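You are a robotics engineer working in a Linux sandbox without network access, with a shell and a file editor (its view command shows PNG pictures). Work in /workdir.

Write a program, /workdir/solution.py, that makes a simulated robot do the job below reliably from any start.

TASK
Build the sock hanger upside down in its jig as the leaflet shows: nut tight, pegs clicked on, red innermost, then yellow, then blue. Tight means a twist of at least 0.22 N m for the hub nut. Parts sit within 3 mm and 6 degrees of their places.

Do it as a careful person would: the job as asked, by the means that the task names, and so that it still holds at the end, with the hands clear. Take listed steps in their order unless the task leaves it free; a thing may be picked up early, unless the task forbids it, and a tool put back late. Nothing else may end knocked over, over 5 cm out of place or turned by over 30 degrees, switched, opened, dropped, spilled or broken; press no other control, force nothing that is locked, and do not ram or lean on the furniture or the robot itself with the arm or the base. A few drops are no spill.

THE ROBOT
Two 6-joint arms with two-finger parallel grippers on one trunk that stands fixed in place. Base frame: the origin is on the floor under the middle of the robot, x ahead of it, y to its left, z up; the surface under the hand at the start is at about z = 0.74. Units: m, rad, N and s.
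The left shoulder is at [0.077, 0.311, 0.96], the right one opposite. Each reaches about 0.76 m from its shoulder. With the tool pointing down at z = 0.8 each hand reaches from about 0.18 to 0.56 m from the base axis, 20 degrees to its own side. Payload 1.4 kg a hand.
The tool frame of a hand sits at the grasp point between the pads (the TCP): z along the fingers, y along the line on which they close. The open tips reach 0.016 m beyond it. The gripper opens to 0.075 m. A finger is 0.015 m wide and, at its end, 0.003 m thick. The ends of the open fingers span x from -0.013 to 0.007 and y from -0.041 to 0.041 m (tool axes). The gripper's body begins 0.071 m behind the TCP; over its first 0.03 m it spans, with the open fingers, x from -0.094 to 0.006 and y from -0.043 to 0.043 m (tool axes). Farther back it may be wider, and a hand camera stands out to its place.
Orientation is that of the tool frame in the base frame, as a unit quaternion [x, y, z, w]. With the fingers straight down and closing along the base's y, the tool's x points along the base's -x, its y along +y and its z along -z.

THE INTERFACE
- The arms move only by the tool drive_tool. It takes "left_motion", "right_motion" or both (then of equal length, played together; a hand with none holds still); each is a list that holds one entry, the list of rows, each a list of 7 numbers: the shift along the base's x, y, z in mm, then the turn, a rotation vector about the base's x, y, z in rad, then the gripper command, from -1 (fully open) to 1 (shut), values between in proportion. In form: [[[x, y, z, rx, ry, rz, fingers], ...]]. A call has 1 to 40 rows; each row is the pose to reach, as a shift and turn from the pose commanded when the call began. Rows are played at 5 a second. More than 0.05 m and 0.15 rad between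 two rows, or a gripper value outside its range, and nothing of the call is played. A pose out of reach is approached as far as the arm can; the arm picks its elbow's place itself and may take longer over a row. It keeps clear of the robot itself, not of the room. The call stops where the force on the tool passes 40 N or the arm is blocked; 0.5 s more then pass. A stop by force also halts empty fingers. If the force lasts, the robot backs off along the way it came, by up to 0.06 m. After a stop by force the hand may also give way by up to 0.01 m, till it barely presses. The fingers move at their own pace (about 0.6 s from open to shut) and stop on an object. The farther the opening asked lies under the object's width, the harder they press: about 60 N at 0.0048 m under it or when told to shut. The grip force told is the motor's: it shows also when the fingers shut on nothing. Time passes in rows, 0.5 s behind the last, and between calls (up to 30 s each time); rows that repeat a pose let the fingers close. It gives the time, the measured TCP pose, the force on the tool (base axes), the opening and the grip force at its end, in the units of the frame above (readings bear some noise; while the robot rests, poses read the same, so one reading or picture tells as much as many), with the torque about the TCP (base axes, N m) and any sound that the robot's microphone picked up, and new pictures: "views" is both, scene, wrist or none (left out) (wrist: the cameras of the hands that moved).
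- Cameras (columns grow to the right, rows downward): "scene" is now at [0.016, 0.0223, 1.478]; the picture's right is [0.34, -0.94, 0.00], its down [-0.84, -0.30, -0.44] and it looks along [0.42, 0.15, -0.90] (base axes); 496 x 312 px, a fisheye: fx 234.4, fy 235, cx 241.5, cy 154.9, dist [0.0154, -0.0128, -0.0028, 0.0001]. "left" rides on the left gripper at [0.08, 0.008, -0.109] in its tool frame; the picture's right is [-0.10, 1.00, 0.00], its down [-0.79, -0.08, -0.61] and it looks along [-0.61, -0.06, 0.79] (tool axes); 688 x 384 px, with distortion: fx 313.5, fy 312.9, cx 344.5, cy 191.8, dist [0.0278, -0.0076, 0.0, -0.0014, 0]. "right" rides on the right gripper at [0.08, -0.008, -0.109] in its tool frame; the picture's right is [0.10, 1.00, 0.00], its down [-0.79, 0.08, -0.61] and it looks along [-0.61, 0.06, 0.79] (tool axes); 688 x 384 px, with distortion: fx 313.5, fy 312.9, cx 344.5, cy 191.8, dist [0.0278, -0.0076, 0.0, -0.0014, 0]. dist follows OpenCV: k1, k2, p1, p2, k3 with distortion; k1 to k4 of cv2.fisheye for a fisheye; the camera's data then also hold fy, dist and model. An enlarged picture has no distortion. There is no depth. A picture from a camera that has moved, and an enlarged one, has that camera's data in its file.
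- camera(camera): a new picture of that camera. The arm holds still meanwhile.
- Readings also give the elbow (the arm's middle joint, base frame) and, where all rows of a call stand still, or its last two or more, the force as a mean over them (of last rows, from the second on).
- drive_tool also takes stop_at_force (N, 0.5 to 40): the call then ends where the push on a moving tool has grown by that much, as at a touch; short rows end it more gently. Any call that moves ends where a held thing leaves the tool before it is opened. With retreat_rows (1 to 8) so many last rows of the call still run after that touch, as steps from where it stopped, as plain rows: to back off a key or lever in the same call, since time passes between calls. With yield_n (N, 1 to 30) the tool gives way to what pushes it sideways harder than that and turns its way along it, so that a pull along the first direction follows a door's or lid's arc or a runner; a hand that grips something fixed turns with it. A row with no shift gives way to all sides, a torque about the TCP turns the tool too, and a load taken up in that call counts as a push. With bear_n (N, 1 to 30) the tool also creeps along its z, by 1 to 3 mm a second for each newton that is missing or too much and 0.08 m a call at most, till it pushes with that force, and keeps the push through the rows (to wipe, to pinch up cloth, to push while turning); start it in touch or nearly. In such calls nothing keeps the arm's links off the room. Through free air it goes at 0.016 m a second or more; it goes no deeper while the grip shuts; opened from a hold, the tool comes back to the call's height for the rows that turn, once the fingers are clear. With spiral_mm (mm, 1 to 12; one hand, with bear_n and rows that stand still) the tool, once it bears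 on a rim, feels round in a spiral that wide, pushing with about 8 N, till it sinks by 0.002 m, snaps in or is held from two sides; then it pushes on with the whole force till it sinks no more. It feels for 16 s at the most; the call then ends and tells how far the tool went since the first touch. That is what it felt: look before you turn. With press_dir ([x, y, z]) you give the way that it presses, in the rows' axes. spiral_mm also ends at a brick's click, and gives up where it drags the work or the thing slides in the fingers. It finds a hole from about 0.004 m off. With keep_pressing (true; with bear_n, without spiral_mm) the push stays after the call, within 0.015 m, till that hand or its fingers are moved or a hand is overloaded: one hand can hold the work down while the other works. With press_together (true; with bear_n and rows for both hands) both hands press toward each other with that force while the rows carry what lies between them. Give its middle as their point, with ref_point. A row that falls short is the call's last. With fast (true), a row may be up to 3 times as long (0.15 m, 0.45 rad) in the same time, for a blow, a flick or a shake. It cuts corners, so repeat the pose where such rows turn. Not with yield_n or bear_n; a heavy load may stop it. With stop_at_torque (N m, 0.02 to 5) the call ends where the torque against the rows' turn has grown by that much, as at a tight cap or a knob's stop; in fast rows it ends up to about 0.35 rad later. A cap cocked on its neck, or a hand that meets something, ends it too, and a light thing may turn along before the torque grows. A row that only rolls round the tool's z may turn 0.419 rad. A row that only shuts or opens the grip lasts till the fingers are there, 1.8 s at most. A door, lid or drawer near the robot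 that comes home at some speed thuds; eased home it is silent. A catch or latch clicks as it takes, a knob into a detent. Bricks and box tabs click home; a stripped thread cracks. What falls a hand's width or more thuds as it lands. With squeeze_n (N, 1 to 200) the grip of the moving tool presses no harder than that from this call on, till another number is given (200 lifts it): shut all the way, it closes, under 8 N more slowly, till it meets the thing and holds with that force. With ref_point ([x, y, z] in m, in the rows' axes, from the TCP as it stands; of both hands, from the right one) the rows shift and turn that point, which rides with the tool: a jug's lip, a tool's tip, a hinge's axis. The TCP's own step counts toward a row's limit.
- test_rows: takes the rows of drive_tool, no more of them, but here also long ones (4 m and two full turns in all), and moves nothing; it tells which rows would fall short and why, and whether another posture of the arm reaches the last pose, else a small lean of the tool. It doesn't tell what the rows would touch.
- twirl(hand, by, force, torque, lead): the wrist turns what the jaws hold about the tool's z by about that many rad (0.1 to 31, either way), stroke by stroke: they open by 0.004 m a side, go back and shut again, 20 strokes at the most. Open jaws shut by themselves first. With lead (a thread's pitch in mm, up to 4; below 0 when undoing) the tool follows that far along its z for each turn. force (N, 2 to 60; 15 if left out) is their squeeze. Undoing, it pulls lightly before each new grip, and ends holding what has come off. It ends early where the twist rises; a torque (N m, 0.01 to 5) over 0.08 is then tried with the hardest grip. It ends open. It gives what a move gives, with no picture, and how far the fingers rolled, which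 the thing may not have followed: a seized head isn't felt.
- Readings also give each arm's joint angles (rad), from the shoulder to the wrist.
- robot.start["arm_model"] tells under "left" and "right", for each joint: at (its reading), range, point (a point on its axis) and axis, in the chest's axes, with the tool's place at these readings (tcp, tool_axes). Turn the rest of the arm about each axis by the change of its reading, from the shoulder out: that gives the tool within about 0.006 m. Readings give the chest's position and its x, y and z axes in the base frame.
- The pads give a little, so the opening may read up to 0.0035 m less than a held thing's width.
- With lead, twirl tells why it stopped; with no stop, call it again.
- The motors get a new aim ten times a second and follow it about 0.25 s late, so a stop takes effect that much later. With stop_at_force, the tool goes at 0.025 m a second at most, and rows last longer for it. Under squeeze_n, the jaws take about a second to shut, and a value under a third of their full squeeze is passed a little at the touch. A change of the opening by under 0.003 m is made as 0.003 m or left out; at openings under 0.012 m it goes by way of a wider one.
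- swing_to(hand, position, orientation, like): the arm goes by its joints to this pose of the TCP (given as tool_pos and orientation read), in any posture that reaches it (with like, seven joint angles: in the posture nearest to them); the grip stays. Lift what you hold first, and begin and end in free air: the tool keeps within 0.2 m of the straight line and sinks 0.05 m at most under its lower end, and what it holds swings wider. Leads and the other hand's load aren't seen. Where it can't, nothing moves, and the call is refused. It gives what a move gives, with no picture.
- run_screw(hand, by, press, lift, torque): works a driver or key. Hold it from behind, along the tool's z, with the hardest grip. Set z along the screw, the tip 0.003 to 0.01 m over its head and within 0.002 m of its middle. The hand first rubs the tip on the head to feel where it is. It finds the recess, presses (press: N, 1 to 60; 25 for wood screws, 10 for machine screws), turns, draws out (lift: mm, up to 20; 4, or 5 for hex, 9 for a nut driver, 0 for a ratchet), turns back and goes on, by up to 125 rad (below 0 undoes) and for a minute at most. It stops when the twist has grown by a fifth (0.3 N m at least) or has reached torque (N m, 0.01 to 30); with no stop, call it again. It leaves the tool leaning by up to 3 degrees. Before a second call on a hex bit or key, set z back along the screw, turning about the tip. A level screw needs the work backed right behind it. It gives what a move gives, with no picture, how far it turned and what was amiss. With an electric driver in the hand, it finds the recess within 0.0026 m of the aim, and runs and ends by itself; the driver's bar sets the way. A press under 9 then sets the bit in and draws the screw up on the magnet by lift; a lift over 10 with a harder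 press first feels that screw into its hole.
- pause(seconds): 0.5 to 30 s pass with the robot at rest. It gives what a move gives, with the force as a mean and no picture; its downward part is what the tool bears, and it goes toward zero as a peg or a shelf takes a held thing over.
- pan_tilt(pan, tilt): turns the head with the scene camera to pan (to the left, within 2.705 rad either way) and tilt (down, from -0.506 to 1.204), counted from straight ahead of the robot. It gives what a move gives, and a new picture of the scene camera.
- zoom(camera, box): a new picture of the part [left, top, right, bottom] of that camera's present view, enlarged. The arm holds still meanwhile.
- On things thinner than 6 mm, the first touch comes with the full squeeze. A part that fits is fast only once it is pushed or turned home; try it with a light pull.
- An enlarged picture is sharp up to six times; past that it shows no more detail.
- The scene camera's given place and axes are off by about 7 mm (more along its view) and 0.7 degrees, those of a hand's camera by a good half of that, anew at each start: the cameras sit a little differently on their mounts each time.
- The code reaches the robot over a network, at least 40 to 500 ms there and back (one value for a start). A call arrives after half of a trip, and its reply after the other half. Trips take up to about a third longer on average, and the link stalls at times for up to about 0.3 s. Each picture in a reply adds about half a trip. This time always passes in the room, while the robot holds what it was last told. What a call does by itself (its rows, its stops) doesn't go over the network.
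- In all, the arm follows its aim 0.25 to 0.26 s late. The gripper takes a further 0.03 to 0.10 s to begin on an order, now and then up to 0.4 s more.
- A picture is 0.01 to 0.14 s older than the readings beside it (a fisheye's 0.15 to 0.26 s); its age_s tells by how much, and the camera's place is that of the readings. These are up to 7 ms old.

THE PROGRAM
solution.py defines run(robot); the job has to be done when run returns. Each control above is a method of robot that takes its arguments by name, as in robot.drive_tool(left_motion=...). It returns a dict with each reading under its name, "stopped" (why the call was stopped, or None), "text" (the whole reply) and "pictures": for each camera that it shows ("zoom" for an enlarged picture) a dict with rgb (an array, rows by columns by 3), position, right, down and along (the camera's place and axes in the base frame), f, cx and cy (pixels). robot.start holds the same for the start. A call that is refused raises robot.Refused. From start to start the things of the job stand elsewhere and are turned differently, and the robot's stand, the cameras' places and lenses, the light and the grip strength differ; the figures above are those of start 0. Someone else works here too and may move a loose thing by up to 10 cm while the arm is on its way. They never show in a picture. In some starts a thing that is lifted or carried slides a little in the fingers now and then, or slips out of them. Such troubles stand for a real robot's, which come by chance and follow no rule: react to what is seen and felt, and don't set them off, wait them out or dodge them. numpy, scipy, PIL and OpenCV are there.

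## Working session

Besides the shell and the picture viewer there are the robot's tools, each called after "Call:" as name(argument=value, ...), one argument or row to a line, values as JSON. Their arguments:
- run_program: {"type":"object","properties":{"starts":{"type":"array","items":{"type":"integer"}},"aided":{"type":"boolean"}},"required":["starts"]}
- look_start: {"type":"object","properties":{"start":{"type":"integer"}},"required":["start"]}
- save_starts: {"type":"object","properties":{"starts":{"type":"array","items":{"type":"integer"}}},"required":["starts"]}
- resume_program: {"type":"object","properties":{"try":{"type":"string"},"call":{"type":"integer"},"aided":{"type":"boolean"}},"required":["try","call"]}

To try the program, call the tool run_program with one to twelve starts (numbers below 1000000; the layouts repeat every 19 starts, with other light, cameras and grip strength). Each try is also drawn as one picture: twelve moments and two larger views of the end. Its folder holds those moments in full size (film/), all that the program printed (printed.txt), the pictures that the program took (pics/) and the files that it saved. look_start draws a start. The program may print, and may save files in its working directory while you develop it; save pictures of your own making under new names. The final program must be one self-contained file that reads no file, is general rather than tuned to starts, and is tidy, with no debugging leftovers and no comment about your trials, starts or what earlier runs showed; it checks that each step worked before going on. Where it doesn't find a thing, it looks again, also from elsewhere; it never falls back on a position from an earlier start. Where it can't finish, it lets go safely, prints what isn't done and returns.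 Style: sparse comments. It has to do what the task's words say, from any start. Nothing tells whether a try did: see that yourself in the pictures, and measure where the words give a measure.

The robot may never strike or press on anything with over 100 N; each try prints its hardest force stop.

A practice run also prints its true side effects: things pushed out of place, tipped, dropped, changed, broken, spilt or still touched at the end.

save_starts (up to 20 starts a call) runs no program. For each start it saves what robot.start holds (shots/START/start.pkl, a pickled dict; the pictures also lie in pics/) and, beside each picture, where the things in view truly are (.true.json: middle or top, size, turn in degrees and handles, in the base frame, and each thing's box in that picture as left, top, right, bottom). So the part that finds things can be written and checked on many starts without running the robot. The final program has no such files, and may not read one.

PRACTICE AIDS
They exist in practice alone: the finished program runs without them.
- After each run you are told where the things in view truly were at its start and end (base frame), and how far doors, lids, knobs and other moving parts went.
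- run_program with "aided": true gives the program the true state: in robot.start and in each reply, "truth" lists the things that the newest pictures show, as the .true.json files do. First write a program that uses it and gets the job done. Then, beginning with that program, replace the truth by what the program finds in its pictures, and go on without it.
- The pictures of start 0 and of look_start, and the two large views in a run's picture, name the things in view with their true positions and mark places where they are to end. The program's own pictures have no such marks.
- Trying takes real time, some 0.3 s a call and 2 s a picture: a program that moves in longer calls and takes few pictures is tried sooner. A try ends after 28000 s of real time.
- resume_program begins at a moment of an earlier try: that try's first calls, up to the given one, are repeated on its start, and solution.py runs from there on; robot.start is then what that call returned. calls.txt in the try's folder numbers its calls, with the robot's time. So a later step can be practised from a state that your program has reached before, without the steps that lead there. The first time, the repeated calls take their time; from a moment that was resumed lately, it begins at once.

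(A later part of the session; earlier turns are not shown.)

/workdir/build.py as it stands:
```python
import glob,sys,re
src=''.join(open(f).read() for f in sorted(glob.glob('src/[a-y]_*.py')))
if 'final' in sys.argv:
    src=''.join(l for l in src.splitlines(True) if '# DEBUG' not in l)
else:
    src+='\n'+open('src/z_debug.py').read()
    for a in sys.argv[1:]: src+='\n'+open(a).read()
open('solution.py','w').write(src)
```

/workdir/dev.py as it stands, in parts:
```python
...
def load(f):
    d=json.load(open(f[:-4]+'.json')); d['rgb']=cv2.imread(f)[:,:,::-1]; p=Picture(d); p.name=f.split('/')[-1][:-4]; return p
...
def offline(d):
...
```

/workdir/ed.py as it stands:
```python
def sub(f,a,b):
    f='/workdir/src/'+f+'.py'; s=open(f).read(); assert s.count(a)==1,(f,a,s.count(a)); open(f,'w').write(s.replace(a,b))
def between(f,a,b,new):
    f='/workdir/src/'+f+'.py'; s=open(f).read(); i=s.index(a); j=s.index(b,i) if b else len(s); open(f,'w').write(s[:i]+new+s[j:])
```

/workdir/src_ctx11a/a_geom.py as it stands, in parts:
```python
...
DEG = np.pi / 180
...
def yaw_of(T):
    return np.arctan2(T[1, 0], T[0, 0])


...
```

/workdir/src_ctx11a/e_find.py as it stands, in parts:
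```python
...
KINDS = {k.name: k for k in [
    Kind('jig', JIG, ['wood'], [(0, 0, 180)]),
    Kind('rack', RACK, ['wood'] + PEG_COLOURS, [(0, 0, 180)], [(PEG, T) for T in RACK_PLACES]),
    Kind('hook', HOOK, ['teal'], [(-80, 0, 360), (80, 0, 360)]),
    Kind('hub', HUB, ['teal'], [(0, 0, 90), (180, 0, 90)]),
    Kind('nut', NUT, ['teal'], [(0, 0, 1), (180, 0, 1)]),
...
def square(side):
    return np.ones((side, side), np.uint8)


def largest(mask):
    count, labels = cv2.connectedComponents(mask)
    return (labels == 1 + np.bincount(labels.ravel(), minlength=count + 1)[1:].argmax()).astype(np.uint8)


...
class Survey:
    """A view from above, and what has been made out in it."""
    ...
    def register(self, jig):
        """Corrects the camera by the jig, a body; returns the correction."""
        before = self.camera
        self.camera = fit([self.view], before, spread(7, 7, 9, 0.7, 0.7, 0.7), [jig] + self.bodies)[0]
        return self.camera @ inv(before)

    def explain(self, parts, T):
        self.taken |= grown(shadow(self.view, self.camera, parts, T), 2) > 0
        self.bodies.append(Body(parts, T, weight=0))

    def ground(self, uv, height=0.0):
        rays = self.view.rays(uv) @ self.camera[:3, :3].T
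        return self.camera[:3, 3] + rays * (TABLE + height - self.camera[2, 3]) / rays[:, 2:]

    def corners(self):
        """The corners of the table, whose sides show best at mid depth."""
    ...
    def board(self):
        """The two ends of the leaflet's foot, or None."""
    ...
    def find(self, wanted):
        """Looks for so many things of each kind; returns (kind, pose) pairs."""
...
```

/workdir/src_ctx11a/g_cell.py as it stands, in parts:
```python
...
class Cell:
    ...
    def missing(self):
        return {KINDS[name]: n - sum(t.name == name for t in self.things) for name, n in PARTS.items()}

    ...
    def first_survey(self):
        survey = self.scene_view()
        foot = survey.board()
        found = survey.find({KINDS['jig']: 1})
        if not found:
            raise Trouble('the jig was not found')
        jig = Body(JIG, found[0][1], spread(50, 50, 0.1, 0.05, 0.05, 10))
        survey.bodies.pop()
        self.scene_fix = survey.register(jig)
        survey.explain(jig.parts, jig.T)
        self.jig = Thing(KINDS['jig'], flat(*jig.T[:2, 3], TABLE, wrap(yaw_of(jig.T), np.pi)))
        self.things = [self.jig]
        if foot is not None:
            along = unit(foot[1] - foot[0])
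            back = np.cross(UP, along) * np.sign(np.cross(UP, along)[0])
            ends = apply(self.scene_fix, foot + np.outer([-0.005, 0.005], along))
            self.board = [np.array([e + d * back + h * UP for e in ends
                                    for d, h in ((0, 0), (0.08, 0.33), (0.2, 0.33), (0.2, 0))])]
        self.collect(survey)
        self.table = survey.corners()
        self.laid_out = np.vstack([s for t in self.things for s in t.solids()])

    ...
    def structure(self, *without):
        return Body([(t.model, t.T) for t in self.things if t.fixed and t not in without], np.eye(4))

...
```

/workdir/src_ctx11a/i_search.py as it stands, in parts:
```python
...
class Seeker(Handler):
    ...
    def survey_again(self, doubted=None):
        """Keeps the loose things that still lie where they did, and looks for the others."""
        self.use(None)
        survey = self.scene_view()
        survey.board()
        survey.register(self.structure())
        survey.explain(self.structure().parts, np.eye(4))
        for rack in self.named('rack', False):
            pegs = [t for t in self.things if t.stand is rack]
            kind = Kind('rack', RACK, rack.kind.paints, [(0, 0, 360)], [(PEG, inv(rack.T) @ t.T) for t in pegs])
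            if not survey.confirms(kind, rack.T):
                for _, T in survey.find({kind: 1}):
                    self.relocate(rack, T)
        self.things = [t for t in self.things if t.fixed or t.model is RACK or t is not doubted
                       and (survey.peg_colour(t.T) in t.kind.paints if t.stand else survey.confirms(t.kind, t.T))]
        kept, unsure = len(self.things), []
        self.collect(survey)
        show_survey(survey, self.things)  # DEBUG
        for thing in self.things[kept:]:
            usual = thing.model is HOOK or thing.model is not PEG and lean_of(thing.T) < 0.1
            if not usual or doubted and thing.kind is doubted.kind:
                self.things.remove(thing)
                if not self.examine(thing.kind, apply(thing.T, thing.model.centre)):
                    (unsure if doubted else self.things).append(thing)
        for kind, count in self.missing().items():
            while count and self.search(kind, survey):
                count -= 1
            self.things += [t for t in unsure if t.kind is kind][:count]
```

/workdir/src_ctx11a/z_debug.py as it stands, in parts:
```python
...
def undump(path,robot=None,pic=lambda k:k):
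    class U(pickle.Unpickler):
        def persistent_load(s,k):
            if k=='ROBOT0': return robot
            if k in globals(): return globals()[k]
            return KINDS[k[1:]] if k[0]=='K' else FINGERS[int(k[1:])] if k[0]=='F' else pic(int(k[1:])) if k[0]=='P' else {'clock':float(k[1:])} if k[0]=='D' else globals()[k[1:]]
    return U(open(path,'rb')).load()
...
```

View /workdir/runs/043_start97/survey_397.jpg

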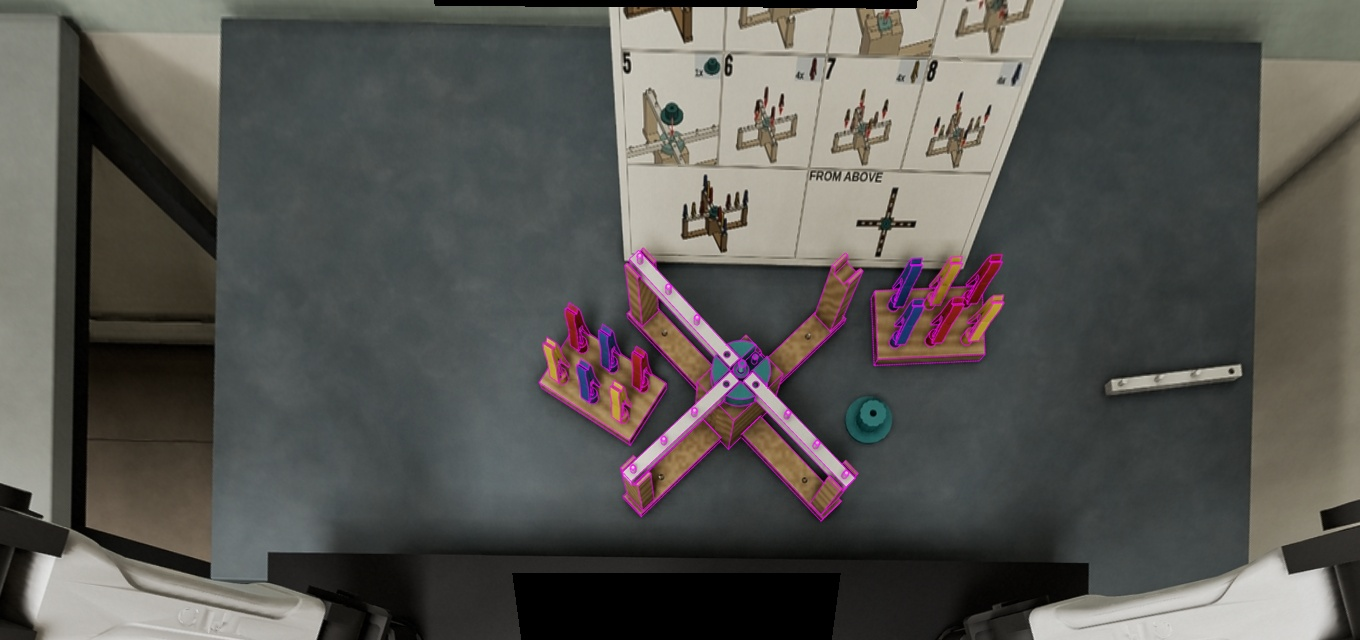

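```bash
cd /workdir && grep -v '^$' src/e_find.py
```

```text
# ---------------------------------------------------------------- finding things on the table
TABLE, REACH = 0.74, 0.78
REGION = 0.10, 0.90, -0.85, 0.85
PAINTS = {'table': (0, 0), 'wood': (0.28, 0.42), 'yellow': (0.2, 1.15), 'red': (1.25, 0.15), 'blue': (-0.35, -0.45),
          'teal': (-0.45, 0.04)}
PEG_COLOURS = ['red', 'yellow', 'blue']
ON_TABLE = spread(15, 15, 0.3, 0.2, 0.2, 10)
ALONE = np.eye(4)
def resting(model, x=0., y=0.):
    """The part, tipped so many degrees, with its middle over the origin and its lowest point at z = 0."""
    R = turn(x=x * DEG) @ turn(y=y * DEG)
    corners = apply(R, model.corners)
    return pose(-np.r_[(corners.min(0) + corners.max(0))[:2] / 2, corners[:, 2].min()]) @ R
class Kind:
    """A sort of thing: its shape and paints, and the ways it can lie, each with the yaw after which it repeats."""
    def __init__(self, name, model, paints, rests, extras=()):
        self.name, self.model, self.paints = name, model, paints
        self.rests = [(resting(model, x, y), period * DEG) for x, y, period in rests]
        self.parts = [(model, ALONE)] + list(extras)
    def at_rest(self, T):
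        """The pose, close to T, in which such a thing lies on the bare table; or None."""
        for (rest, _), U in product(self.rests, alike(self.model, T)):
            foot = U @ inv(rest)
            if lean_of(foot) < min(7 * DEG, 0.004 / self.model.radius) and abs(foot[2, 3] - TABLE) < 2.5 * MM:
                return flat(*foot[:2, 3], TABLE, yaw_of(foot)) @ rest
        return None
KINDS = {k.name: k for k in [
    Kind('jig', JIG, ['wood'], [(0, 0, 180)]),
    Kind('rack', RACK, ['wood'] + PEG_COLOURS, [(0, 0, 180)], [(PEG, T) for T in RACK_PLACES]),
    Kind('hook', HOOK, ['teal'], [(-80, 0, 360), (80, 0, 360)]),
    Kind('hub', HUB, ['teal'], [(0, 0, 90), (180, 0, 90)]),
    Kind('nut', NUT, ['teal'], [(0, 0, 1), (180, 0, 1)]),
    Kind('arm', ARM, ['white'], [(0, 0, 360), (90, 0, 360), (-90, 0, 360)]),
    *[Kind(c + ' peg', PEG, [c], [(0, 0, 180), (90, 0, 360), (0, 97, 360)]) for c in PEG_COLOURS]]}
PARTS = {'hook': 1, 'hub': 1, 'arm': 4, 'nut': 1, 'red peg': 4, 'yellow peg': 4, 'blue peg': 4}
def from_above(pictures, camera, size=1.25 * MM):
    """One picture, as if looking straight down, out of several that were taken from one spot."""
    x0, x1, y0, y1 = REGION
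    rows, columns = np.mgrid[:int((x1 - x0) / size), :int((y1 - y0) / size)]
    ground = np.c_[x1 - rows.ravel() * size, y1 - columns.ravel() * size, np.full(rows.size, TABLE)]
    X = apply(inv(camera), ground)
    rgb, depth = np.zeros((*rows.shape, 3), np.uint8), np.zeros(rows.shape)
    for p in pictures:
        uv = p.project(X).reshape(*rows.shape, 2)
        inside = np.minimum(uv, [p.w - 1, p.h - 1] - uv).min(2) * (X[:, 2] > 0.6 * np.linalg.norm(X, axis=1) - 0.2).reshape(rows.shape)
        better = inside > depth
        rgb[better], depth[better] = p.sample(p.rgb, uv)[better], inside[better]
    x, y, z = camera[:3, 3]
    view = Picture(dict(rgb=rgb, position=(x, y, z), right=(0, -1, 0), down=(-1, 0, 0), along=(0, 0, -1),
                        f=(z - TABLE) / size, cx=(y1 - y) / size, cy=(x1 - x) / size))
    view.covered = depth > 0
    view.middle = (np.abs(ground[:, :2] - [0.42, 0]) < [0.2, 0.62]).all(1).reshape(rows.shape)
    return view
def paint_map(picture, middle):
    """The paint of each pixel, as masks by name, judged against the colour of the table's middle."""
    tone = np.log(picture.soft + 8)
    tone = tone - np.median(tone[middle & (picture.rgb.max(2) > 50)], axis=0)
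    hue = tone[..., :2] - tone[..., 1:]
    nearest = np.argmin([((hue - p) ** 2).sum(2) for p in PAINTS.values()], axis=0)
    masks = {name: nearest == k for k, name in enumerate(PAINTS)}
    grey, neutral = tone.mean(2), np.abs(hue - 0.06).max(2) < 0.15
    behind = cv2.medianBlur(np.clip(160 + 80 * grey, 0, 255).astype(np.uint8), 61) / 80 - 2
    masks['pale'] = neutral & (grey > 0.35)
    masks['white'] = neutral & (grey > np.minimum(behind, 0.25) + 0.27)
    masks['table'] &= ~masks['pale'] & (np.abs(hue).max(2) < 0.1) & (grey > -0.55)
    return masks
def shadow(picture, camera, parts, T, corner=(0, 0), shape=None, scale=1.0):
    """The pixels that the parts cover, in the picture or in a window of it."""
    mask = np.zeros(shape or (picture.h, picture.w), np.uint8)
    for model, offset in parts:
        X = apply(inv(camera) @ T @ offset, model.corners)
        uv, k = np.clip((picture.project(X) - corner) * 8 * scale, -1e5, 1e5).astype(np.int32), 0
        for solid in model.solids:
            if X[k:k + len(solid), 2].min() > 0.01:
                cv2.fillConvexPoly(mask, cv2.convexHull(uv[k:k + len(solid)]), 1, shift=3)
            k += len(solid)
    return mask
def grown(mask, pixels):
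    return cv2.dilate(mask.astype(np.uint8), cv2.getStructuringElement(cv2.MORPH_ELLIPSE, (2 * pixels + 1,) * 2))
def square(side):
    return np.ones((side, side), np.uint8)
def largest(mask):
    count, labels = cv2.connectedComponents(mask)
    return (labels == 1 + np.bincount(labels.ravel(), minlength=count + 1)[1:].argmax()).astype(np.uint8)
def filled(mask):
    return cv2.fillConvexPoly(np.zeros_like(mask), cv2.convexHull(cv2.findNonZero(mask)), 1) if mask.any() else mask
def hole_darkness(picture, camera, T):
    """How much darker an arm is at its hole than on either side of it."""
    at = [picture.project(apply(inv(camera) @ T, circle(1.2, 12, ARM_HOLE + x, 0, 6) * MM)) for x in (0, -7, 7)]
    hole, *sides = (picture.sample(picture.tone, uv[None]).mean() for uv in at)
    return min(sides) - hole
class Survey:
    """A view from above, and what has been made out in it."""
    def __init__(self, pictures, camera):
        self.view = view = from_above(pictures, camera)
        self.camera = view.told
        self.masks = paint_map(view, view.middle)
        self.bare = largest(cv2.morphologyEx(self.masks['table'].astype(np.uint8), cv2.MORPH_OPEN, square(5)))
        self.top = filled(self.bare | self.masks['table'] & view.middle)
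        self.taken = ~view.covered
        self.bodies = []
        self.explain([(LEDGE, ALONE)], ALONE)
    def register(self, jig):
        """Corrects the camera by the jig, a body; returns the correction."""
        before = self.camera
        self.camera = fit([self.view], before, spread(7, 7, 9, 0.7, 0.7, 0.7), [jig] + self.bodies)[0]
        return self.camera @ inv(before)
    def explain(self, parts, T):
        self.taken |= grown(shadow(self.view, self.camera, parts, T), 2) > 0
        self.bodies.append(Body(parts, T, weight=0))
    def ground(self, uv, height=0.0):
        rays = self.view.rays(uv) @ self.camera[:3, :3].T
        return self.camera[:3, 3] + rays * (TABLE + height - self.camera[2, 3]) / rays[:, 2:]
    def corners(self):
        """The corners of the table, whose sides show best at mid depth."""
        points = self.ground(np.argwhere(self.bare.T)[::7])
        middle = np.abs(points[:, 0] - 0.47) < 0.2
        frame = min((turn(z=a) for a in np.arange(-0.4, 0.4, 0.005)), key=lambda T: np.ptp(points[middle] @ T[:3, 1]))
        x, y, _ = apply(inv(frame), points).T
        sides = y[middle].min(), y[middle].max()
        x = x[(y > sides[0] + 0.03) & (y < sides[1] - 0.03)]
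        return apply(frame, np.array(list(product((x.min(), x.max()), sides, [TABLE]))))
    def board(self):
        """The two ends of the leaflet's foot, or None."""
        sheet = largest(cv2.morphologyEx(self.masks['pale'].astype(np.uint8), cv2.MORPH_CLOSE, square(7)) & self.top)
        if sheet.sum() < 4000:
            return None
        sheet = largest(cv2.morphologyEx(filled(sheet) & ~self.bare, cv2.MORPH_OPEN, square(29)))
        if sheet.sum() < 4000:
            return None
        self.taken |= (grown(filled(sheet), 3) > 0) & ~self.paint(KINDS['rack'])
        corners = self.ground(np.argwhere(sheet)[:, ::-1])
        return np.array([corners[np.argmin(corners[:, 0] - side * 0.5 * corners[:, 1])] for side in (1, -1)])
    def paint(self, kind):
        return np.any([self.masks[p] for p in kind.paints], axis=0)
    def seeds(self, kind, radius):
        """Pixels around which enough of the kind's paint is left unexplained."""
        free = (self.paint(kind) & ~self.taken & (grown(self.top, 25) > 0)).astype(np.uint8)
        area = self.outline(kind, flat(0.45, 0, TABLE, 0) @ kind.rests[0][0])[1].sum()
        count, labels, stats, centres = cv2.connectedComponentsWithStats(cv2.morphologyEx(free, cv2.MORPH_CLOSE, square(5)))
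        found = []
        for k in 1 + np.argsort(-stats[1:, cv2.CC_STAT_AREA])[:8]:
            if stats[k, cv2.CC_STAT_AREA] > 0.25 * area:
                found.append(centres[k])
                pixels = np.argwhere(labels == k)[:, ::-1].astype(np.float32)
                if np.linalg.norm(pixels - centres[k], axis=1).max() > 1.35 * radius + 5 and len(pixels) > 1.2 * area:
                    parts = min(6, 2 + int(len(pixels) / area))
                    found += list(cv2.kmeans(pixels, parts, None, (cv2.TERM_CRITERIA_MAX_ITER, 10, 0), 1, cv2.KMEANS_PP_CENTERS)[2])
        return [tuple(int(v) for v in seed) for seed in found]
    def outline(self, kind, T, *window):
        """Masks of what the thing covers and of where its paint must show: of an arm, only the top is bright."""
        whole = shadow(self.view, self.camera, kind.parts, T, *window)
        if kind.model is not ARM:
            return whole, whole
        return whole, whole & shadow(self.view, self.camera, kind.parts, shift(z=0.012) @ T, *window)
    def guesses(self, kind, seed, radius, rest, period):
        """Poses near the seed whose outline is filled with the kind's paint, best first."""
        value = np.where(self.paint(kind), 1, -1).astype(np.float32)
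        value[self.taken] = 0
        k = 2 if radius > 55 else 1
        half, span = (int(1.25 * radius) + 35) // k, (radius // 2 + 10) // k
        value = cv2.getRectSubPix(cv2.blur(value, (2 * k - 1,) * 2), (2 * k * (half + span) + 1,) * 2, seed)[::k, ::k]
        spot, found = self.ground([seed], 0.015)[0], []
        for yaw in np.arange(0, period - 1e-6, min(6 * DEG, 0.006 / kind.model.radius)):
            T = flat(spot[0], spot[1], TABLE, yaw) @ rest
            whole, inside = self.outline(kind, T, np.array(seed) - k * half, (2 * half + 1,) * 2, 1 / k)
            around = grown(whole, 1 + 4 // k) - grown(whole, 1)
            template = (inside / inside.sum() - around / around.sum()).astype(np.float32) / 2
            _, score, _, at = cv2.minMaxLoc(cv2.matchTemplate(value, template, cv2.TM_CCORR))
            step = np.diff(self.ground([seed, seed + k * (np.array(at) - span)], 0.015), axis=0)[0]
            found.append((score, pose(step) @ T))
        return sorted(found, key=lambda g: -g[0])
    def rate(self, kind, T):
        """Fits the kind near T; returns how well paint and edges agree, and the pose."""
        rest = inv(flat(*T[:2, 3], TABLE, 0)) @ T
        body = Body([(m, rest @ offset) for m, offset in kind.parts], T @ inv(rest), ON_TABLE)
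        reaches = (12, 9, 6, 4, 3, 3) if kind.model is JIG else (7, 5, 4, 3, 3)
        fit([self.view], self.camera, EXACT, [body] + self.bodies, reaches)
        T = body.T @ rest
        whole, inside = self.outline(kind, T)
        around, paint = (grown(whole, 5) - grown(whole, 2) > 0) & ~self.taken, self.paint(kind)
        core = cv2.erode(inside, square(3)) > 0
        shown = core & ~self.taken
        if shown.sum() <= 0.35 * core.sum() or self.top[shown].mean() < 0.7 or T[0, 3] > REACH:
            return 0, T
        rim = (grown(whole, 1) - whole).sum() / 6
        edges = 0.65 + 0.5 * np.tanh((body.match - 0.35) * body.seen / rim)
        score = (paint[shown].mean() - paint[around].sum() / max(1, around.sum())) * edges
        if kind.model is ARM and lean_of(T) < 0.3:
            score += 0.3 * np.clip(hole_darkness(self.view, self.camera, T), 0, 0.7)
        return score, T
    def confirms(self, kind, T):
        score, seen = self.rate(kind, T)
        log(f'  confirm {kind.name} {score:.2f}', mmdeg(untwist(inv(T) @ seen)))  # DEBUG
        there = score > 0.55 and np.linalg.norm(apply(T, kind.model.corners) - apply(seen, kind.model.corners), axis=1).mean() < 8 * MM
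        if there:
            self.explain(kind.parts, seen)
        return there
    def edge_score(self, kind, T):
        body = Body(kind.parts, T)
        edges = edge_points(self.view, self.camera, [body])[0]
        if not len(edges):
            return 0
        _, uv, normal, weight = project_edges(self.view, body.in_camera(self.camera), edges)
        way = np.round(np.arctan2(normal[:, 1], normal[:, 0]) / np.pi * 8).astype(int) % 8
        u, v = np.round(uv).astype(int).T
        maps = self.view.oriented()
        return max(maps[way, v + j, u + i] @ weight for i in (-2, 0, 2) for j in (-2, 0, 2)) / weight.sum()
    def find(self, wanted):
        """Looks for so many things of each kind; returns (kind, pose) pairs."""
        wanted, options, found = {kind: n for kind, n in wanted.items() if n > 0}, [], []
        for kind in wanted:
            radius = int(kind.model.radius * self.view.f[0] / (self.camera[2, 3] - TABLE))
            for seed in self.seeds(kind, radius):
                for k, (rest, period) in enumerate(kind.rests):
                    guesses = self.guesses(kind, seed, radius, rest, period)[:12]
                    guesses = [(s + self.edge_score(kind, T), T) for s, T in guesses if s > max(0.4, guesses[0][0] - 0.15)]
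                    tried = []
                    for _, T in sorted(guesses, key=lambda g: -g[0]):
                        if len(tried) < 2 and all(np.linalg.norm(rotvec(inv(T) @ U)) > 15 * DEG for U in tried):
                            tried.append(T)
                    if tried and kind.model is ARM:
                        tried[1:] = [tried[0] @ inv(rest) @ turn(z=np.pi) @ rest]
                        slid = [T @ shift(x=x * MM) for T in tried for x in range(-70, 71, 2)]
                        tried += [max(slid, key=partial(hole_darkness, self.view, self.camera))] * (k == 0)
                    for T in tried:
                        score, T = self.rate(kind, T)
                        options.append((score - 0.04 * (k > 0), T, kind))
        self.options = options  # DEBUG
        for score, T, kind in sorted(options, key=lambda o: -o[0]):
            inside = shadow(self.view, self.camera, kind.parts, T) > 0
            if wanted[kind] and score > 0.5 and self.taken[inside].mean() < 0.6:
                wanted[kind] -= 1
                found.append((kind, T))
                log(f'  found {kind.name} {T[:2, 3] / MM} yaw {yaw_of(T) / DEG:.0f} lean {lean_of(T) / DEG:.0f} score {score:.2f}')  # DEBUG
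                self.explain(kind.parts, T)
        return found
    def peg_colour(self, T):
        """The paint of the peg that stands at T, or None."""
        top = apply(inv(self.camera) @ T, box(-3, 3, -3, 3, 55, 68) * MM)
        u, v = np.round(self.view.project(top)).astype(int).T
        votes = [self.masks[c][v, u].mean() for c in PEG_COLOURS]
        return PEG_COLOURS[np.argmax(votes)] if max(votes) > 0.5 else None
```

```bash
cd /workdir && cat sv2.py; grep -E 'found|confirm' runs/043_start97/log.txt | cut -c1-120 | head -40; cat > /tmp/t.py <<'E'
import sys; sys.path.insert(0,'/workdir')
from dev import *
c,pics=offline('runs/043_start97')
s=Survey(pics,pics[0].told)
im=np.dstack([s.bare*255,s.top*120,s.masks['white']*255]).astype(np.uint8)
cv2.imwrite('v/a.jpg',cv2.resize(np.vstack([im,s.view.rgb[:,:,::-1]]),None,fx=.6,fy=.6))
s.board()
print(s.find({KINDS['arm']:4}).__len__())
for sc,T,k in s.options: print(round(sc,2),T[:2,3],yaw_of(T)/DEG)
E
python3 /tmp/t.py | tail -40
```

```text
import sys; sys.path.insert(0,'/workdir')
from dev import *
import dev
def survey_offline(d):
    L=[]
    dev.log=lambda *a: L.append(' '.join(map(str,a)))
    files=sorted(glob.glob(d+'/pics/*.png'),key=lambda f:int(f.split('/')[-1].split('_')[0]))
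    k=[i for i,f in enumerate(files) if 'scene' in f][1]
    pics=[load(f) for f in files[k+1:k+5]]
    c=Job.__new__(Job); c.things,c.jig,c.board,c.scene_fix=[],None,[],np.eye(4)
    c.scene_view=lambda: Survey(pics,c.scene_fix@pics[0].told)
    c.first_survey()
    print(d,{k.name:n for k,n in c.missing().items() if n},len(c.board),' '.join(l.split()[1][0]+l.split()[-1] for l in L if float(l.split()[-1])<.9),flush=True)
for d in sys.argv[1:]: survey_offline(d)
[17/0]   found jig [391.6  -67.41] yaw 134 lean 0 score 0.92
[17/0]   found rack [414.27  95.35] yaw 147 lean 0 score 1.06
[17/0]   found rack [ 488.77 -305.98] yaw 3 lean 0 score 1.05
[17/0]   found arm [ 223.15 -300.17] yaw -81 lean 0 score 1.13
[17/0]   found arm [469.42 269.85] yaw -1 lean 0 score 1.12
[17/0]   found hub [281.42 -80.91] yaw 84 lean 0 score 1.12
[17/0]   found arm [326.14 377.47] yaw -165 lean 0 score 1.11
[17/0]   found nut [ 374.67 -234.58] yaw -0 lean 0 score 1.07
[17/0]   found hook [225.88 111.53] yaw -6 lean 80 score 0.74
[43/8]   confirm rack 1.06 [ 0.13 -0.18  0.01 -0.01 -0.03  0.04]
[43/8]   confirm rack 1.06 [ 0.21 -0.   -0.   -0.02 -0.01  0.03]
[43/8]   confirm arm 1.14 [ 0.67  0.12  0.    0.   -0.    0.04]
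[43/8]   confirm arm 1.12 [-0.51  0.12  0.    0.   -0.   -0.09]
[43/8]   confirm hub 1.12 [-0.03 -0.11 -0.    0.    0.   -0.08]
[43/8]   confirm arm 1.11 [ 0.33 -0.13  0.   -0.    0.   -0.09]
[43/8]   confirm nut 1.07 [ 0.14 -0.18 -0.    0.    0.    0.05]
[43/8]   confirm hook 0.75 [-0.16  0.05  0.25  0.   -0.08  0.01]
[397/133]   confirm rack 1.07 [ 0.4   0.2   0.01 -0.01 -0.02  0.11]
[397/133]   confirm rack 1.10 [ 0.5   0.11 -0.01 -0.02 -0.    0.13]
[397/133]   confirm nut 0.00 [ 0.34 -0.24 -0.    0.    0.    0.08]
0.0 [0.8093 0.5774] 179.55352432261526
-0.04 [0.855  0.5821] -0.4120449561013797
-0.04 [0.8548 0.5591] 179.49199119539875
-0.04 [0.8598 0.5821] 179.54513803933008
-0.04 [0.8614 0.5591] -0.4975350475936503
0.0 [0.8814 0.1519] 88.67365462280362
0.0 [0.8814 0.1521] -91.33394233120858
0.0 [0.8809 0.1325] 88.5433019903089
-0.04 [0.8744 0.1521] 88.60264887547078
-0.04 [0.8987 0.1488] -88.87737672912347
-0.04 [0.8744 0.1521] -91.4053235357718
-0.04 [0.8985 0.1528] 90.99574006132593
1.13 [0.4736 0.2649] -0.9727225786242598
0.88 [0.4734 0.2649] 179.0258682918673
1.13 [0.4736 0.2649] -0.9732907642669446
0.67 [0.4718 0.2581] 179.760163667062
-0.22 [0.4714 0.2831] -1.01994290855483
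0.65 [0.4718 0.2582] -0.19156591871258433
-0.2 [0.4719 0.2831] 179.01614786181338
1.11 [ 0.2298 -0.2975] -81.00042102077084
1.0 [ 0.2298 -0.2976] 99.00766498627515
1.11 [ 0.2298 -0.2975] -81.00069781433719
0.75 [ 0.2245 -0.2978] 99.00667424480957
-0.11 [ 0.2469 -0.2978] -84.72959785394042
0.75 [ 0.2246 -0.2979] -81.01018363842735
-0.15 [ 0.2468 -0.2944] 101.85197751196617
1.11 [0.331  0.3701] -164.2658111482122
0.95 [0.3307 0.37  ] 15.773760352674785
1.11 [0.331 0.37 ] -164.26586323272227
0.66 [0.3317 0.3633] -163.45865529070448
0.38 [0.3261 0.3804] 17.777673237641736
0.69 [0.3279 0.3755] -164.22182890282147
-0.11 [0.334  0.3538] 15.21472459177748
0.0 [ 0.4275 -0.6055] 96.93079316150786
0.0 [ 0.4275 -0.6051] -83.06267184037304
0.0 [ 0.4275 -0.6055] 96.9307353075214
-0.04 [ 0.421  -0.6047] 96.88335250648596
-0.04 [ 0.4374 -0.602 ] -83.1476642351538
-0.04 [ 0.4329 -0.603 ] 96.88823833736606
-0.04 [ 0.4149 -0.605 ] -83.08855974689925
```

View /workdir/v/a.jpg

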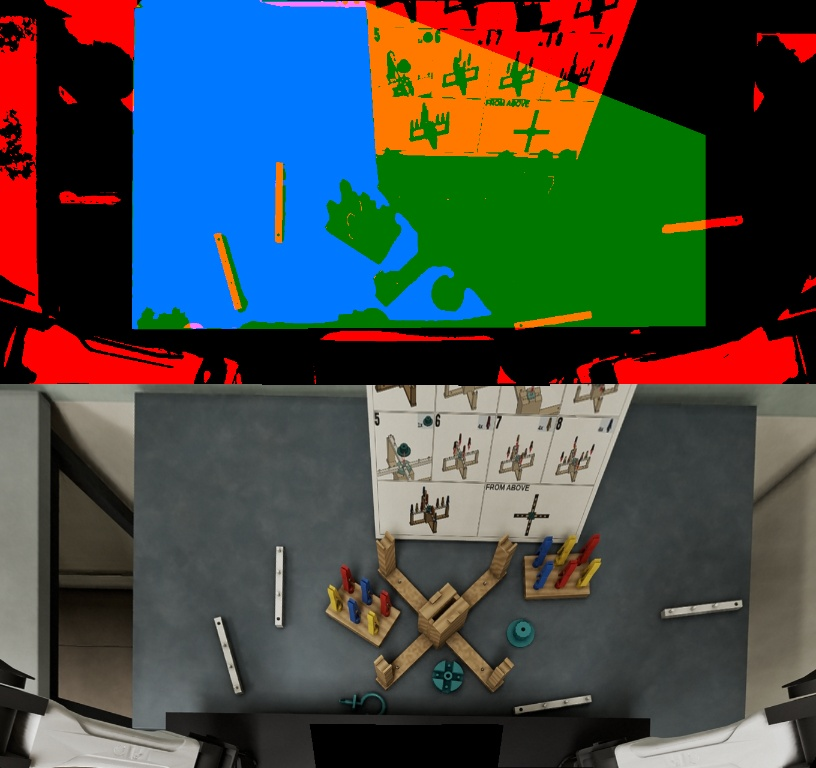

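```bash
cd /workdir && cat > /tmp/e.py <<'E'
from ed import *
sub('e_find','''        self.bare = largest(cv2.morphologyEx(self.masks['table'].astype(np.uint8), cv2.MORPH_OPEN, square(5)))
''','''        labels = cv2.connectedComponents(cv2.morphologyEx(self.masks['table'].astype(np.uint8), cv2.MORPH_OPEN, square(5)))[1]
        self.bare = np.isin(labels, 1 + np.flatnonzero(np.bincount(labels[view.core])[1:] > 2000)).astype(np.uint8)
''')
sub('e_find','''    view.middle = (np.abs(ground[:, :2] - [0.42, 0]) < [0.2, 0.62]).all(1).reshape(rows.shape)
''','''    view.middle, view.core = ((np.abs(ground[:, :2] - [0.42, 0]) < [0.2, y]).all(1).reshape(rows.shape) for y in (0.62, 0.45))
''')
E
python3 - < /tmp/e.py; python3 build.py
cat > tb.py <<'E'
import sys; sys.path.insert(0,'/workdir')
from dev import *
import dev
dev.log=lambda *a:0
for d in sys.argv[1:]:
    files=sorted(glob.glob(d+'/pics/*.png'),key=lambda f:int(f.split('/')[-1].split('_')[0]))
    ks=[i for i,f in enumerate(files) if 'scene' in f and len(files)>i+4 and all('zoom' in g for g in files[i+1:i+5])]
    for k in ks[:1]+ks[1:][-1:]:
        pics=[load(f) for f in files[k+1:k+5]]
        s=Survey(pics,pics[0].told); C=s.corners(); b=s.board()
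        old=largest(s.bare)
        print(int(d.split('start')[1])%19,d[5:],k,'x %.2f %.2f y %.2f %.2f'%(C[:2,0].mean(),C[2:,0].mean(),C[::2,1].mean(),C[1::2,1].mean()),'old %.2f'%(old.sum()/s.bare.sum()),'board',None if b is None else '%.2f %.2f %.2f %.2f'%tuple(b[:,:2].ravel()),flush=True)
E
ls -d runs/0[1-4]?_start* | while read d; do [ -e $d/pics/000_scene.png ] && echo $d; done > /tmp/dirs; wc -l /tmp/dirs; (timeout 560 python3 tb.py $(sed -n '1~2p' /tmp/dirs) > /tmp/f1.txt 2>&1 &  timeout 560 python3 tb.py $(sed -n '2~2p' /tmp/dirs) > /tmp/f2.txt 2>&1; wait); cat /tmp/f1.txt /tmp/f2.txt > /tmp/f.txt; wc -l /tmp/f.txt
python3 - <<'E'
import numpy as np,collections
L=collections.defaultdict(list)
for l in open('/tmp/f.txt'):
    w=l.split()
    try: L[int(w[0])].append((l.strip(),[float(w[i]) for i in (4,5,7,8,12,13,14,15)],float(w[10])))
    except Exception: print('??',l.strip())
for k in sorted(L):
    A=np.array([a for _,a,_ in L[k]]); m=np.median(A,0); print(k,len(A),m.round(2),'split',sum(o<.85 for *_,o in L[k]))
    for (l,a,o) in L[k]:
        if np.abs(a-m).max()>.045: print('    ',l)
E
```

```text
89 /tmp/dirs
149 /tmp/f.txt
0 10 [ 0.24  0.94 -0.73  0.58  0.7   0.21  0.75 -0.21] split 0
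1 6 [ 0.23  0.92 -0.66  0.64  0.62  0.29  0.64 -0.12] split 0
     1 028_start39 97 x 0.24 0.91 y -0.66 0.63 old 0.99 board 0.39 0.12 0.40 -0.14
     1 030_start1 176 x 0.22 0.93 y -0.64 0.64 old 0.99 board 0.61 0.29 0.58 -0.08
     1 043_start96 7 x 0.25 0.92 y -0.66 0.65 old 0.97 board 0.67 0.30 0.67 -0.11
2 14 [ 0.14  0.9  -0.73  0.58  0.55  0.06  0.55 -0.36] split 3
     2 030_start21 231 x 0.14 0.91 y -0.73 0.57 old 0.55 board 0.48 -0.01 0.55 -0.36
     2 033_start2 180 x 0.14 0.90 y -0.74 0.59 old 0.99 board 0.50 0.00 0.57 -0.36
     2 043_start97 152 x 0.18 0.92 y -0.72 0.58 old 0.55 board 0.30 0.06 0.30 -0.21
3 11 [ 0.23  0.94 -0.64  0.64  0.68  0.23  0.61 -0.17] split 0
     3 032_start60 160 x 0.20 0.94 y -0.65 0.65 old 0.99 board 0.58 0.09 0.60 -0.14
     3 028_start22 352 x 0.22 0.94 y -0.63 0.64 old 0.98 board 0.47 0.07 0.47 0.03
     3 030_start22 76 x 0.23 0.94 y -0.63 0.64 old 0.98 board 0.62 0.14 0.61 -0.17
     3 033_start3 244 x 0.23 0.94 y -0.64 0.67 old 1.00 board 0.57 0.06 0.61 -0.12
4 4 [ 0.23  0.95 -0.62  0.67  0.69  0.21  0.69 -0.2 ] split 0
5 7 [ 0.16  0.9  -0.77  0.53  0.55  0.06  0.62 -0.34] split 0
     5 028_start24 174 x 0.16 0.90 y -0.75 0.53 old 0.99 board 0.52 0.01 0.56 -0.25
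     5 031_start43 227 x 0.17 0.91 y -0.78 0.52 old 0.99 board 0.53 0.00 0.54 -0.24
6 5 [ 0.17  0.9  -0.69  0.61  0.61  0.08  0.55 -0.33] split 3
7 6 [ 0.17  0.91 -0.74  0.56  0.64  0.16  0.6  -0.25] split 0
8 7 [ 0.24  0.95 -0.6   0.7   0.65  0.29  0.74 -0.12] split 0
     8 036_start84 117 x 0.24 0.95 y -0.61 0.69 old 1.00 board 0.65 0.28 0.60 0.13
     8 033_start8 147 x 0.24 0.96 y -0.59 0.73 old 1.00 board 0.66 0.30 0.58 0.08
9 5 [ 0.23  0.91 -0.62  0.67  0.58  0.31  0.69 -0.09] split 0
     9 033_start9 177 x 0.21 0.91 y -0.62 0.67 old 0.99 board 0.58 0.31 0.56 0.06
10 6 [ 0.13  0.93 -0.68  0.6   0.63  0.18  0.57 -0.23] split 0
     10 033_start10 7 x 0.12 0.93 y -0.74 0.59 old 1.00 board 0.63 0.18 0.57 -0.23
     10 033_start10 114 x -0.00 1.05 y -0.68 0.62 old 1.00 board 0.63 0.18 0.57 -0.23
11 4 [ 0.17  0.92 -0.68  0.6   0.6   0.2   0.6  -0.22] split 0
     11 033_start11 94 x 0.17 0.92 y -0.67 0.60 old 1.00 board 0.32 0.12 0.30 -0.15
12 6 [ 0.15  0.88 -0.66  0.63  0.61  0.16  0.64 -0.26] split 0
13 12 [ 0.15  0.93 -0.75  0.54  0.67  0.09  0.63 -0.32] split 0
     13 030_start32 162 x 0.02 1.05 y -0.70 0.59 old 1.00 board 0.67 0.11 0.63 -0.31
14 8 [ 0.19  0.92 -0.64  0.64  0.6   0.09  0.68 -0.31] split 0
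     14 030_start33 91 x 0.19 0.91 y -0.64 0.64 old 0.98 board 0.32 0.12 0.34 -0.14
     14 027_start14 209 x 0.20 0.94 y -0.65 0.66 old 0.99 board 0.55 0.08 0.55 -0.08
15 14 [ 0.25  0.92 -0.76  0.55  0.71  0.09  0.71 -0.32] split 0
     15 032_start72 66 x 0.25 0.91 y -0.76 0.55 old 1.00 board 0.60 -0.11 0.60 -0.15
     15 033_start15 7 x 0.18 0.94 y -0.77 0.55 old 0.96 board 0.74 0.08 0.72 -0.34
     15 033_start15 180 x 0.26 0.90 y -0.77 0.53 old 1.00 board 0.61 -0.15 0.61 -0.18
     15 036_start91 77 x 0.27 0.90 y -0.75 0.55 old 1.00 board 0.60 -0.12 0.60 -0.15
     15 031_start53 177 x 0.27 0.91 y -0.75 0.55 old 1.00 board 0.60 -0.13 0.60 -0.17
16 4 [ 0.16  0.92 -0.74  0.56  0.64  0.15  0.59 -0.26] split 0
17 6 [ 0.18  0.91 -0.68  0.61  0.58  0.2   0.6  -0.22] split 0
18 14 [ 0.15  0.94 -0.76  0.56  0.63  0.05  0.61 -0.38] split 0
```

```bash
cd /workdir && cat > /tmp/e.py <<'E'
from ed import *
sub('i_search','''        survey.board()
        survey.register(self.structure())
        survey.explain(self.structure().parts, np.eye(4))
''','''        survey.register(self.structure())
        survey.explain(self.structure().parts, np.eye(4))
        survey.board()
''')
sub('e_find',"cv2.morphologyEx(self.masks['pale'].astype(np.uint8), cv2.MORPH_CLOSE","cv2.morphologyEx((self.masks['pale'] & ~self.taken).astype(np.uint8), cv2.MORPH_CLOSE")
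E
python3 - < /tmp/e.py; python3 build.py; sed -n 1,25p see.py; head -5 runs/043_start97/calls.txt
cat > tb2.py <<'E'
"""Replays every later survey of a run with the state saved before it."""
import sys; sys.path.insert(0,'/workdir')
from dev import *
import dev,re
for d in sys.argv[1:]:
    files=sorted(glob.glob(d+'/pics/*.png'),key=lambda f:int(f.split('/')[-1].split('_')[0]))
    ks=[i for i,f in enumerate(files) if 'scene' in f and len(files)>i+4 and all('zoom' in g for g in files[i+1:i+5])][1:]
    calls=sorted(int(re.findall(r'survey_(\d+)',f)[0]) for f in glob.glob(d+'/survey_*.jpg'))
    states=sorted(int(x) for f in glob.glob(d+'/state_*.pkl') for x in re.findall(r'state_(\d+)',f))
    for k,call in list(zip(ks,calls))[:4]:
        st=[s for s in states if s<call]
        if not st: continue
        try: c=undump(f'{d}/state_{st[-1]}.pkl')
        except Exception as e: print(d,'undump',e); break
        L=[]; dev.log=lambda *a: L.append(' '.join(map(str,a))); dev.show_survey=lambda *a:0
        pics=[load(f) for f in files[k+1:k+5]]; S=Survey(pics,c.scene_fix@pics[0].told); B=[]
        b=S.board; S.board=lambda:B.append(b())
        c.scene_view=lambda:S; c.use=lambda h:0; c.examine=c.search=lambda *a:False
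        c.survey_again()
        off=np.abs(B[0][:,:2]-c.board[0][[0,4],:2]).max() if B[0] is not None else 9
        print(d[5:],call,'board off %.2f'%off,{k.name:n for k,n in c.missing().items() if n},[' '.join(l.split()[1:3]) for l in L if 'confirm' in l and float(re.findall(r'-?\d\.\d\d',l)[0])<.7],flush=True)
E
ls -d runs/03[0-6]_start* runs/043_start* | while read d; do [ -e $d/pics/000_scene.png ] && echo $d; done > /tmp/dirs; (timeout 560 python3 tb2.py $(sed -n '1~2p' /tmp/dirs) > /tmp/f1.txt 2>&1 &  timeout 560 python3 tb2.py $(sed -n '2~2p' /tmp/dirs) > /tmp/f2.txt 2>&1; wait); cat /tmp/f1.txt /tmp/f2.txt > /tmp/f.txt; wc -l /tmp/f.txt; grep -v 'off 0.0[0-4] {} \[\]' /tmp/f.txt | sort | cut -c1-120
```

```text
"""see.py RUN COLS SCALE n n n ... -> v/a.jpg (overlays of logged looks); n suffix r = raw"""
from dev import *
_log=log
exec(open('/workdir/src/z_debug.py').read()); log=_log
def rundir(r): return sorted(glob.glob(f'/workdir/runs/{r}*'))[0] if not r.startswith('/') else r
def looked(r,n):
    d=rundir(r); files=sorted(glob.glob(d+'/pics/*.png'),key=lambda f:int(f.split('/')[-1].split('_')[0])); files=files[-int(open(d+'/npics').read()):]
    return undump(f'{d}/d/{n:03d}.pkl',None,lambda k:load(files[k]))
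if __name__=='__main__':
    ims=[]
    for a in sys.argv[4:]:
        p,c,b=looked(sys.argv[1],int(a.rstrip('r'))); im=p.rgb[:,:,::-1].copy() if a[-1]=='r' else overlay(p,c,b)
        s=float(sys.argv[3]); im=cv2.resize(im,None,fx=s,fy=s,interpolation=cv2.INTER_AREA); cv2.putText(im,a,(3,14),0,.45,(0,255,255),1); ims.append(im)
    tile(ims,'/workdir/v/a.jpg',int(sys.argv[2]))
1 1.0 s drive_tool
2 1.0 s zoom
3 2.4 s drive_tool
4 2.5 s zoom
5 3.9 s drive_tool
50 /tmp/f.txt
runs/030_start0 undump name 'undump' is not defined
runs/030_start1 undump name 'undump' is not defined
runs/030_start17 undump name 'undump' is not defined
runs/030_start18 undump name 'undump' is not defined
runs/030_start2 undump name 'undump' is not defined
runs/030_start21 undump name 'undump' is not defined
runs/030_start22 undump name 'undump' is not defined
runs/030_start32 undump name 'undump' is not defined
runs/030_start33 undump name 'undump' is not defined
runs/030_start34 undump name 'undump' is not defined
runs/030_start4 undump name 'undump' is not defined
runs/031_start43 undump name 'undump' is not defined
runs/031_start44 undump name 'undump' is not defined
runs/031_start45 undump name 'undump' is not defined
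runs/031_start46 undump name 'undump' is not defined
runs/031_start48 undump name 'undump' is not defined
runs/031_start50 undump name 'undump' is not defined
runs/031_start53 undump name 'undump' is not defined
runs/031_start56 undump name 'undump' is not defined
runs/032_start57 undump name 'undump' is not defined
runs/032_start60 undump name 'undump' is not defined
runs/032_start63 undump name 'undump' is not defined
runs/032_start72 undump name 'undump' is not defined
runs/033_start0 undump name 'undump' is not defined
runs/033_start10 undump name 'undump' is not defined
runs/033_start11 undump name 'undump' is not defined
runs/033_start12 undump name 'undump' is not defined
runs/033_start13 undump name 'undump' is not defined
runs/033_start15 undump name 'undump' is not defined
runs/033_start18 undump name 'undump' is not defined
runs/033_start2 undump name 'undump' is not defined
runs/033_start3 undump name 'undump' is not defined
runs/033_start7 undump name 'undump' is not defined
runs/033_start8 undump name 'undump' is not defined
runs/033_start9 undump name 'undump' is not defined
runs/036_start75 undump name 'undump' is not defined
runs/036_start78 undump name 'undump' is not defined
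runs/036_start84 undump name 'undump' is not defined
runs/036_start85 undump name 'undump' is not defined
runs/036_start86 undump name 'undump' is not defined
runs/036_start88 undump name 'undump' is not defined
runs/036_start91 undump name 'undump' is not defined
runs/036_start92 undump name 'undump' is not defined
runs/043_start108 undump name 'undump' is not defined
runs/043_start109 undump name 'undump' is not defined
runs/043_start110 undump name 'undump' is not defined
runs/043_start113 undump name 'undump' is not defined
runs/043_start95 undump name 'undump' is not defined
runs/043_start97 undump name 'undump' is not defined
runs/043_start98 undump name 'undump' is not defined
```

```bash
cd /workdir && sed -i 's/^from dev import \*/from see import */' tb2.py; (timeout 560 python3 tb2.py $(sed -n '1~2p' /tmp/dirs) > /tmp/f1.txt 2>&1 &  timeout 560 python3 tb2.py $(sed -n '2~2p' /tmp/dirs) > /tmp/f2.txt 2>&1; wait); cat /tmp/f1.txt /tmp/f2.txt > /tmp/f.txt; wc -l /tmp/f.txt; grep -v 'off 0.0[0-4] {} \[\]' /tmp/f.txt | sort | cut -c1-110 | head -50
```

```text
16 /tmp/f.txt
                                      ^^^^^^^
                                      ^^^^^^^
    c.survey_again()
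    c.survey_again()
    pegs = [t for t in self.things if t.stand is rack]
    pegs = [t for t in self.things if t.stand is rack]
    ~~~~~~~~~~~~~~^^
    ~~~~~~~~~~~~~~^^
  File "/workdir/src/i_search.py", line 126, in survey_again
  File "/workdir/src/i_search.py", line 126, in survey_again
  File "/workdir/tb2.py", line 19, in <module>
  File "/workdir/tb2.py", line 19, in <module>
AttributeError: 'Thing' object has no attribute 'stand'
AttributeError: 'Thing' object has no attribute 'stand'
Traceback (most recent call last):
Traceback (most recent call last):
```

```bash
cd /workdir && sed -i 's/^        c.survey_again()/        if not hasattr(c.jig,"stand"): break\n        c.survey_again()/' tb2.py; (timeout 560 python3 tb2.py $(sed -n '1~2p' /tmp/dirs) > /tmp/f1.txt 2>&1 &  timeout 560 python3 tb2.py $(sed -n '2~2p' /tmp/dirs) > /tmp/f2.txt 2>&1; wait); cat /tmp/f1.txt /tmp/f2.txt > /tmp/f.txt; wc -l /tmp/f.txt; grep -v 'off 0.0[0-4] {} \[\]' /tmp/f.txt | sort | cut -c1-110 | head -60
```

```text
87 /tmp/f.txt
031_start43 1140 board off 0.11 {} []
031_start43 161 board off 0.01 {} ['arm 0.00']
031_start43 965 board off 0.11 {} []
031_start44 1134 board off 0.01 {'yellow peg': 1, 'blue peg': 1} ['rack 0.28']
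031_start44 81 board off 0.01 {} ['hub 0.00']
031_start45 77 board off 0.01 {} ['hub 0.00']
031_start48 108 board off 0.02 {} ['arm 0.00']
031_start50 79 board off 0.00 {} ['hub 0.00']
031_start56 128 board off 0.01 {'arm': 1} ['arm 0.00']
032_start63 78 board off 0.01 {} ['hub 0.00']
033_start12 76 board off 0.00 {} ['hub 0.00']
033_start13 581 board off 0.01 {'yellow peg': 1} []
033_start18 109 board off 0.01 {'arm': 1} ['arm 0.00']
033_start18 188 board off 0.01 {'arm': 1} ['arm 0.00']
033_start18 193 board off 0.01 {'arm': 1} ['arm 0.00']
033_start18 198 board off 0.01 {'arm': 1} ['arm 0.00']
033_start8 568 board off 0.01 {'yellow peg': 1} []
036_start75 160 board off 0.01 {'arm': 1} ['arm 0.00']
036_start75 207 board off 0.01 {'arm': 1} ['arm 0.22', 'arm 0.00']
036_start75 292 board off 0.01 {'arm': 1} ['arm 0.00']
036_start78 359 board off 0.02 {'red peg': 1} []
036_start78 527 board off 0.02 {'red peg': 1} ['red peg']
036_start78 682 board off 0.02 {'red peg': 1} ['red peg']
036_start78 831 board off 0.02 {'red peg': 1} ['red peg']
036_start84 191 board off 0.01 {} ['arm 0.00']
036_start86 152 board off 0.01 {} ['arm 0.00']
036_start91 212 board off 0.01 {} ['arm 0.12']
036_start92 148 board off 0.03 {} ['arm 0.00']
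043_start108 144 board off 0.01 {} ['arm -0.07']
043_start110 178 board off 0.01 {} ['arm -0.08']
043_start113 322 board off 0.02 {'arm': 1} ['arm 0.00']
043_start113 456 board off 0.02 {'arm': 1} ['arm 0.00']
043_start113 500 board off 0.02 {'arm': 1} ['arm 0.00']
043_start98 138 board off 0.01 {} ['arm 0.28']
```

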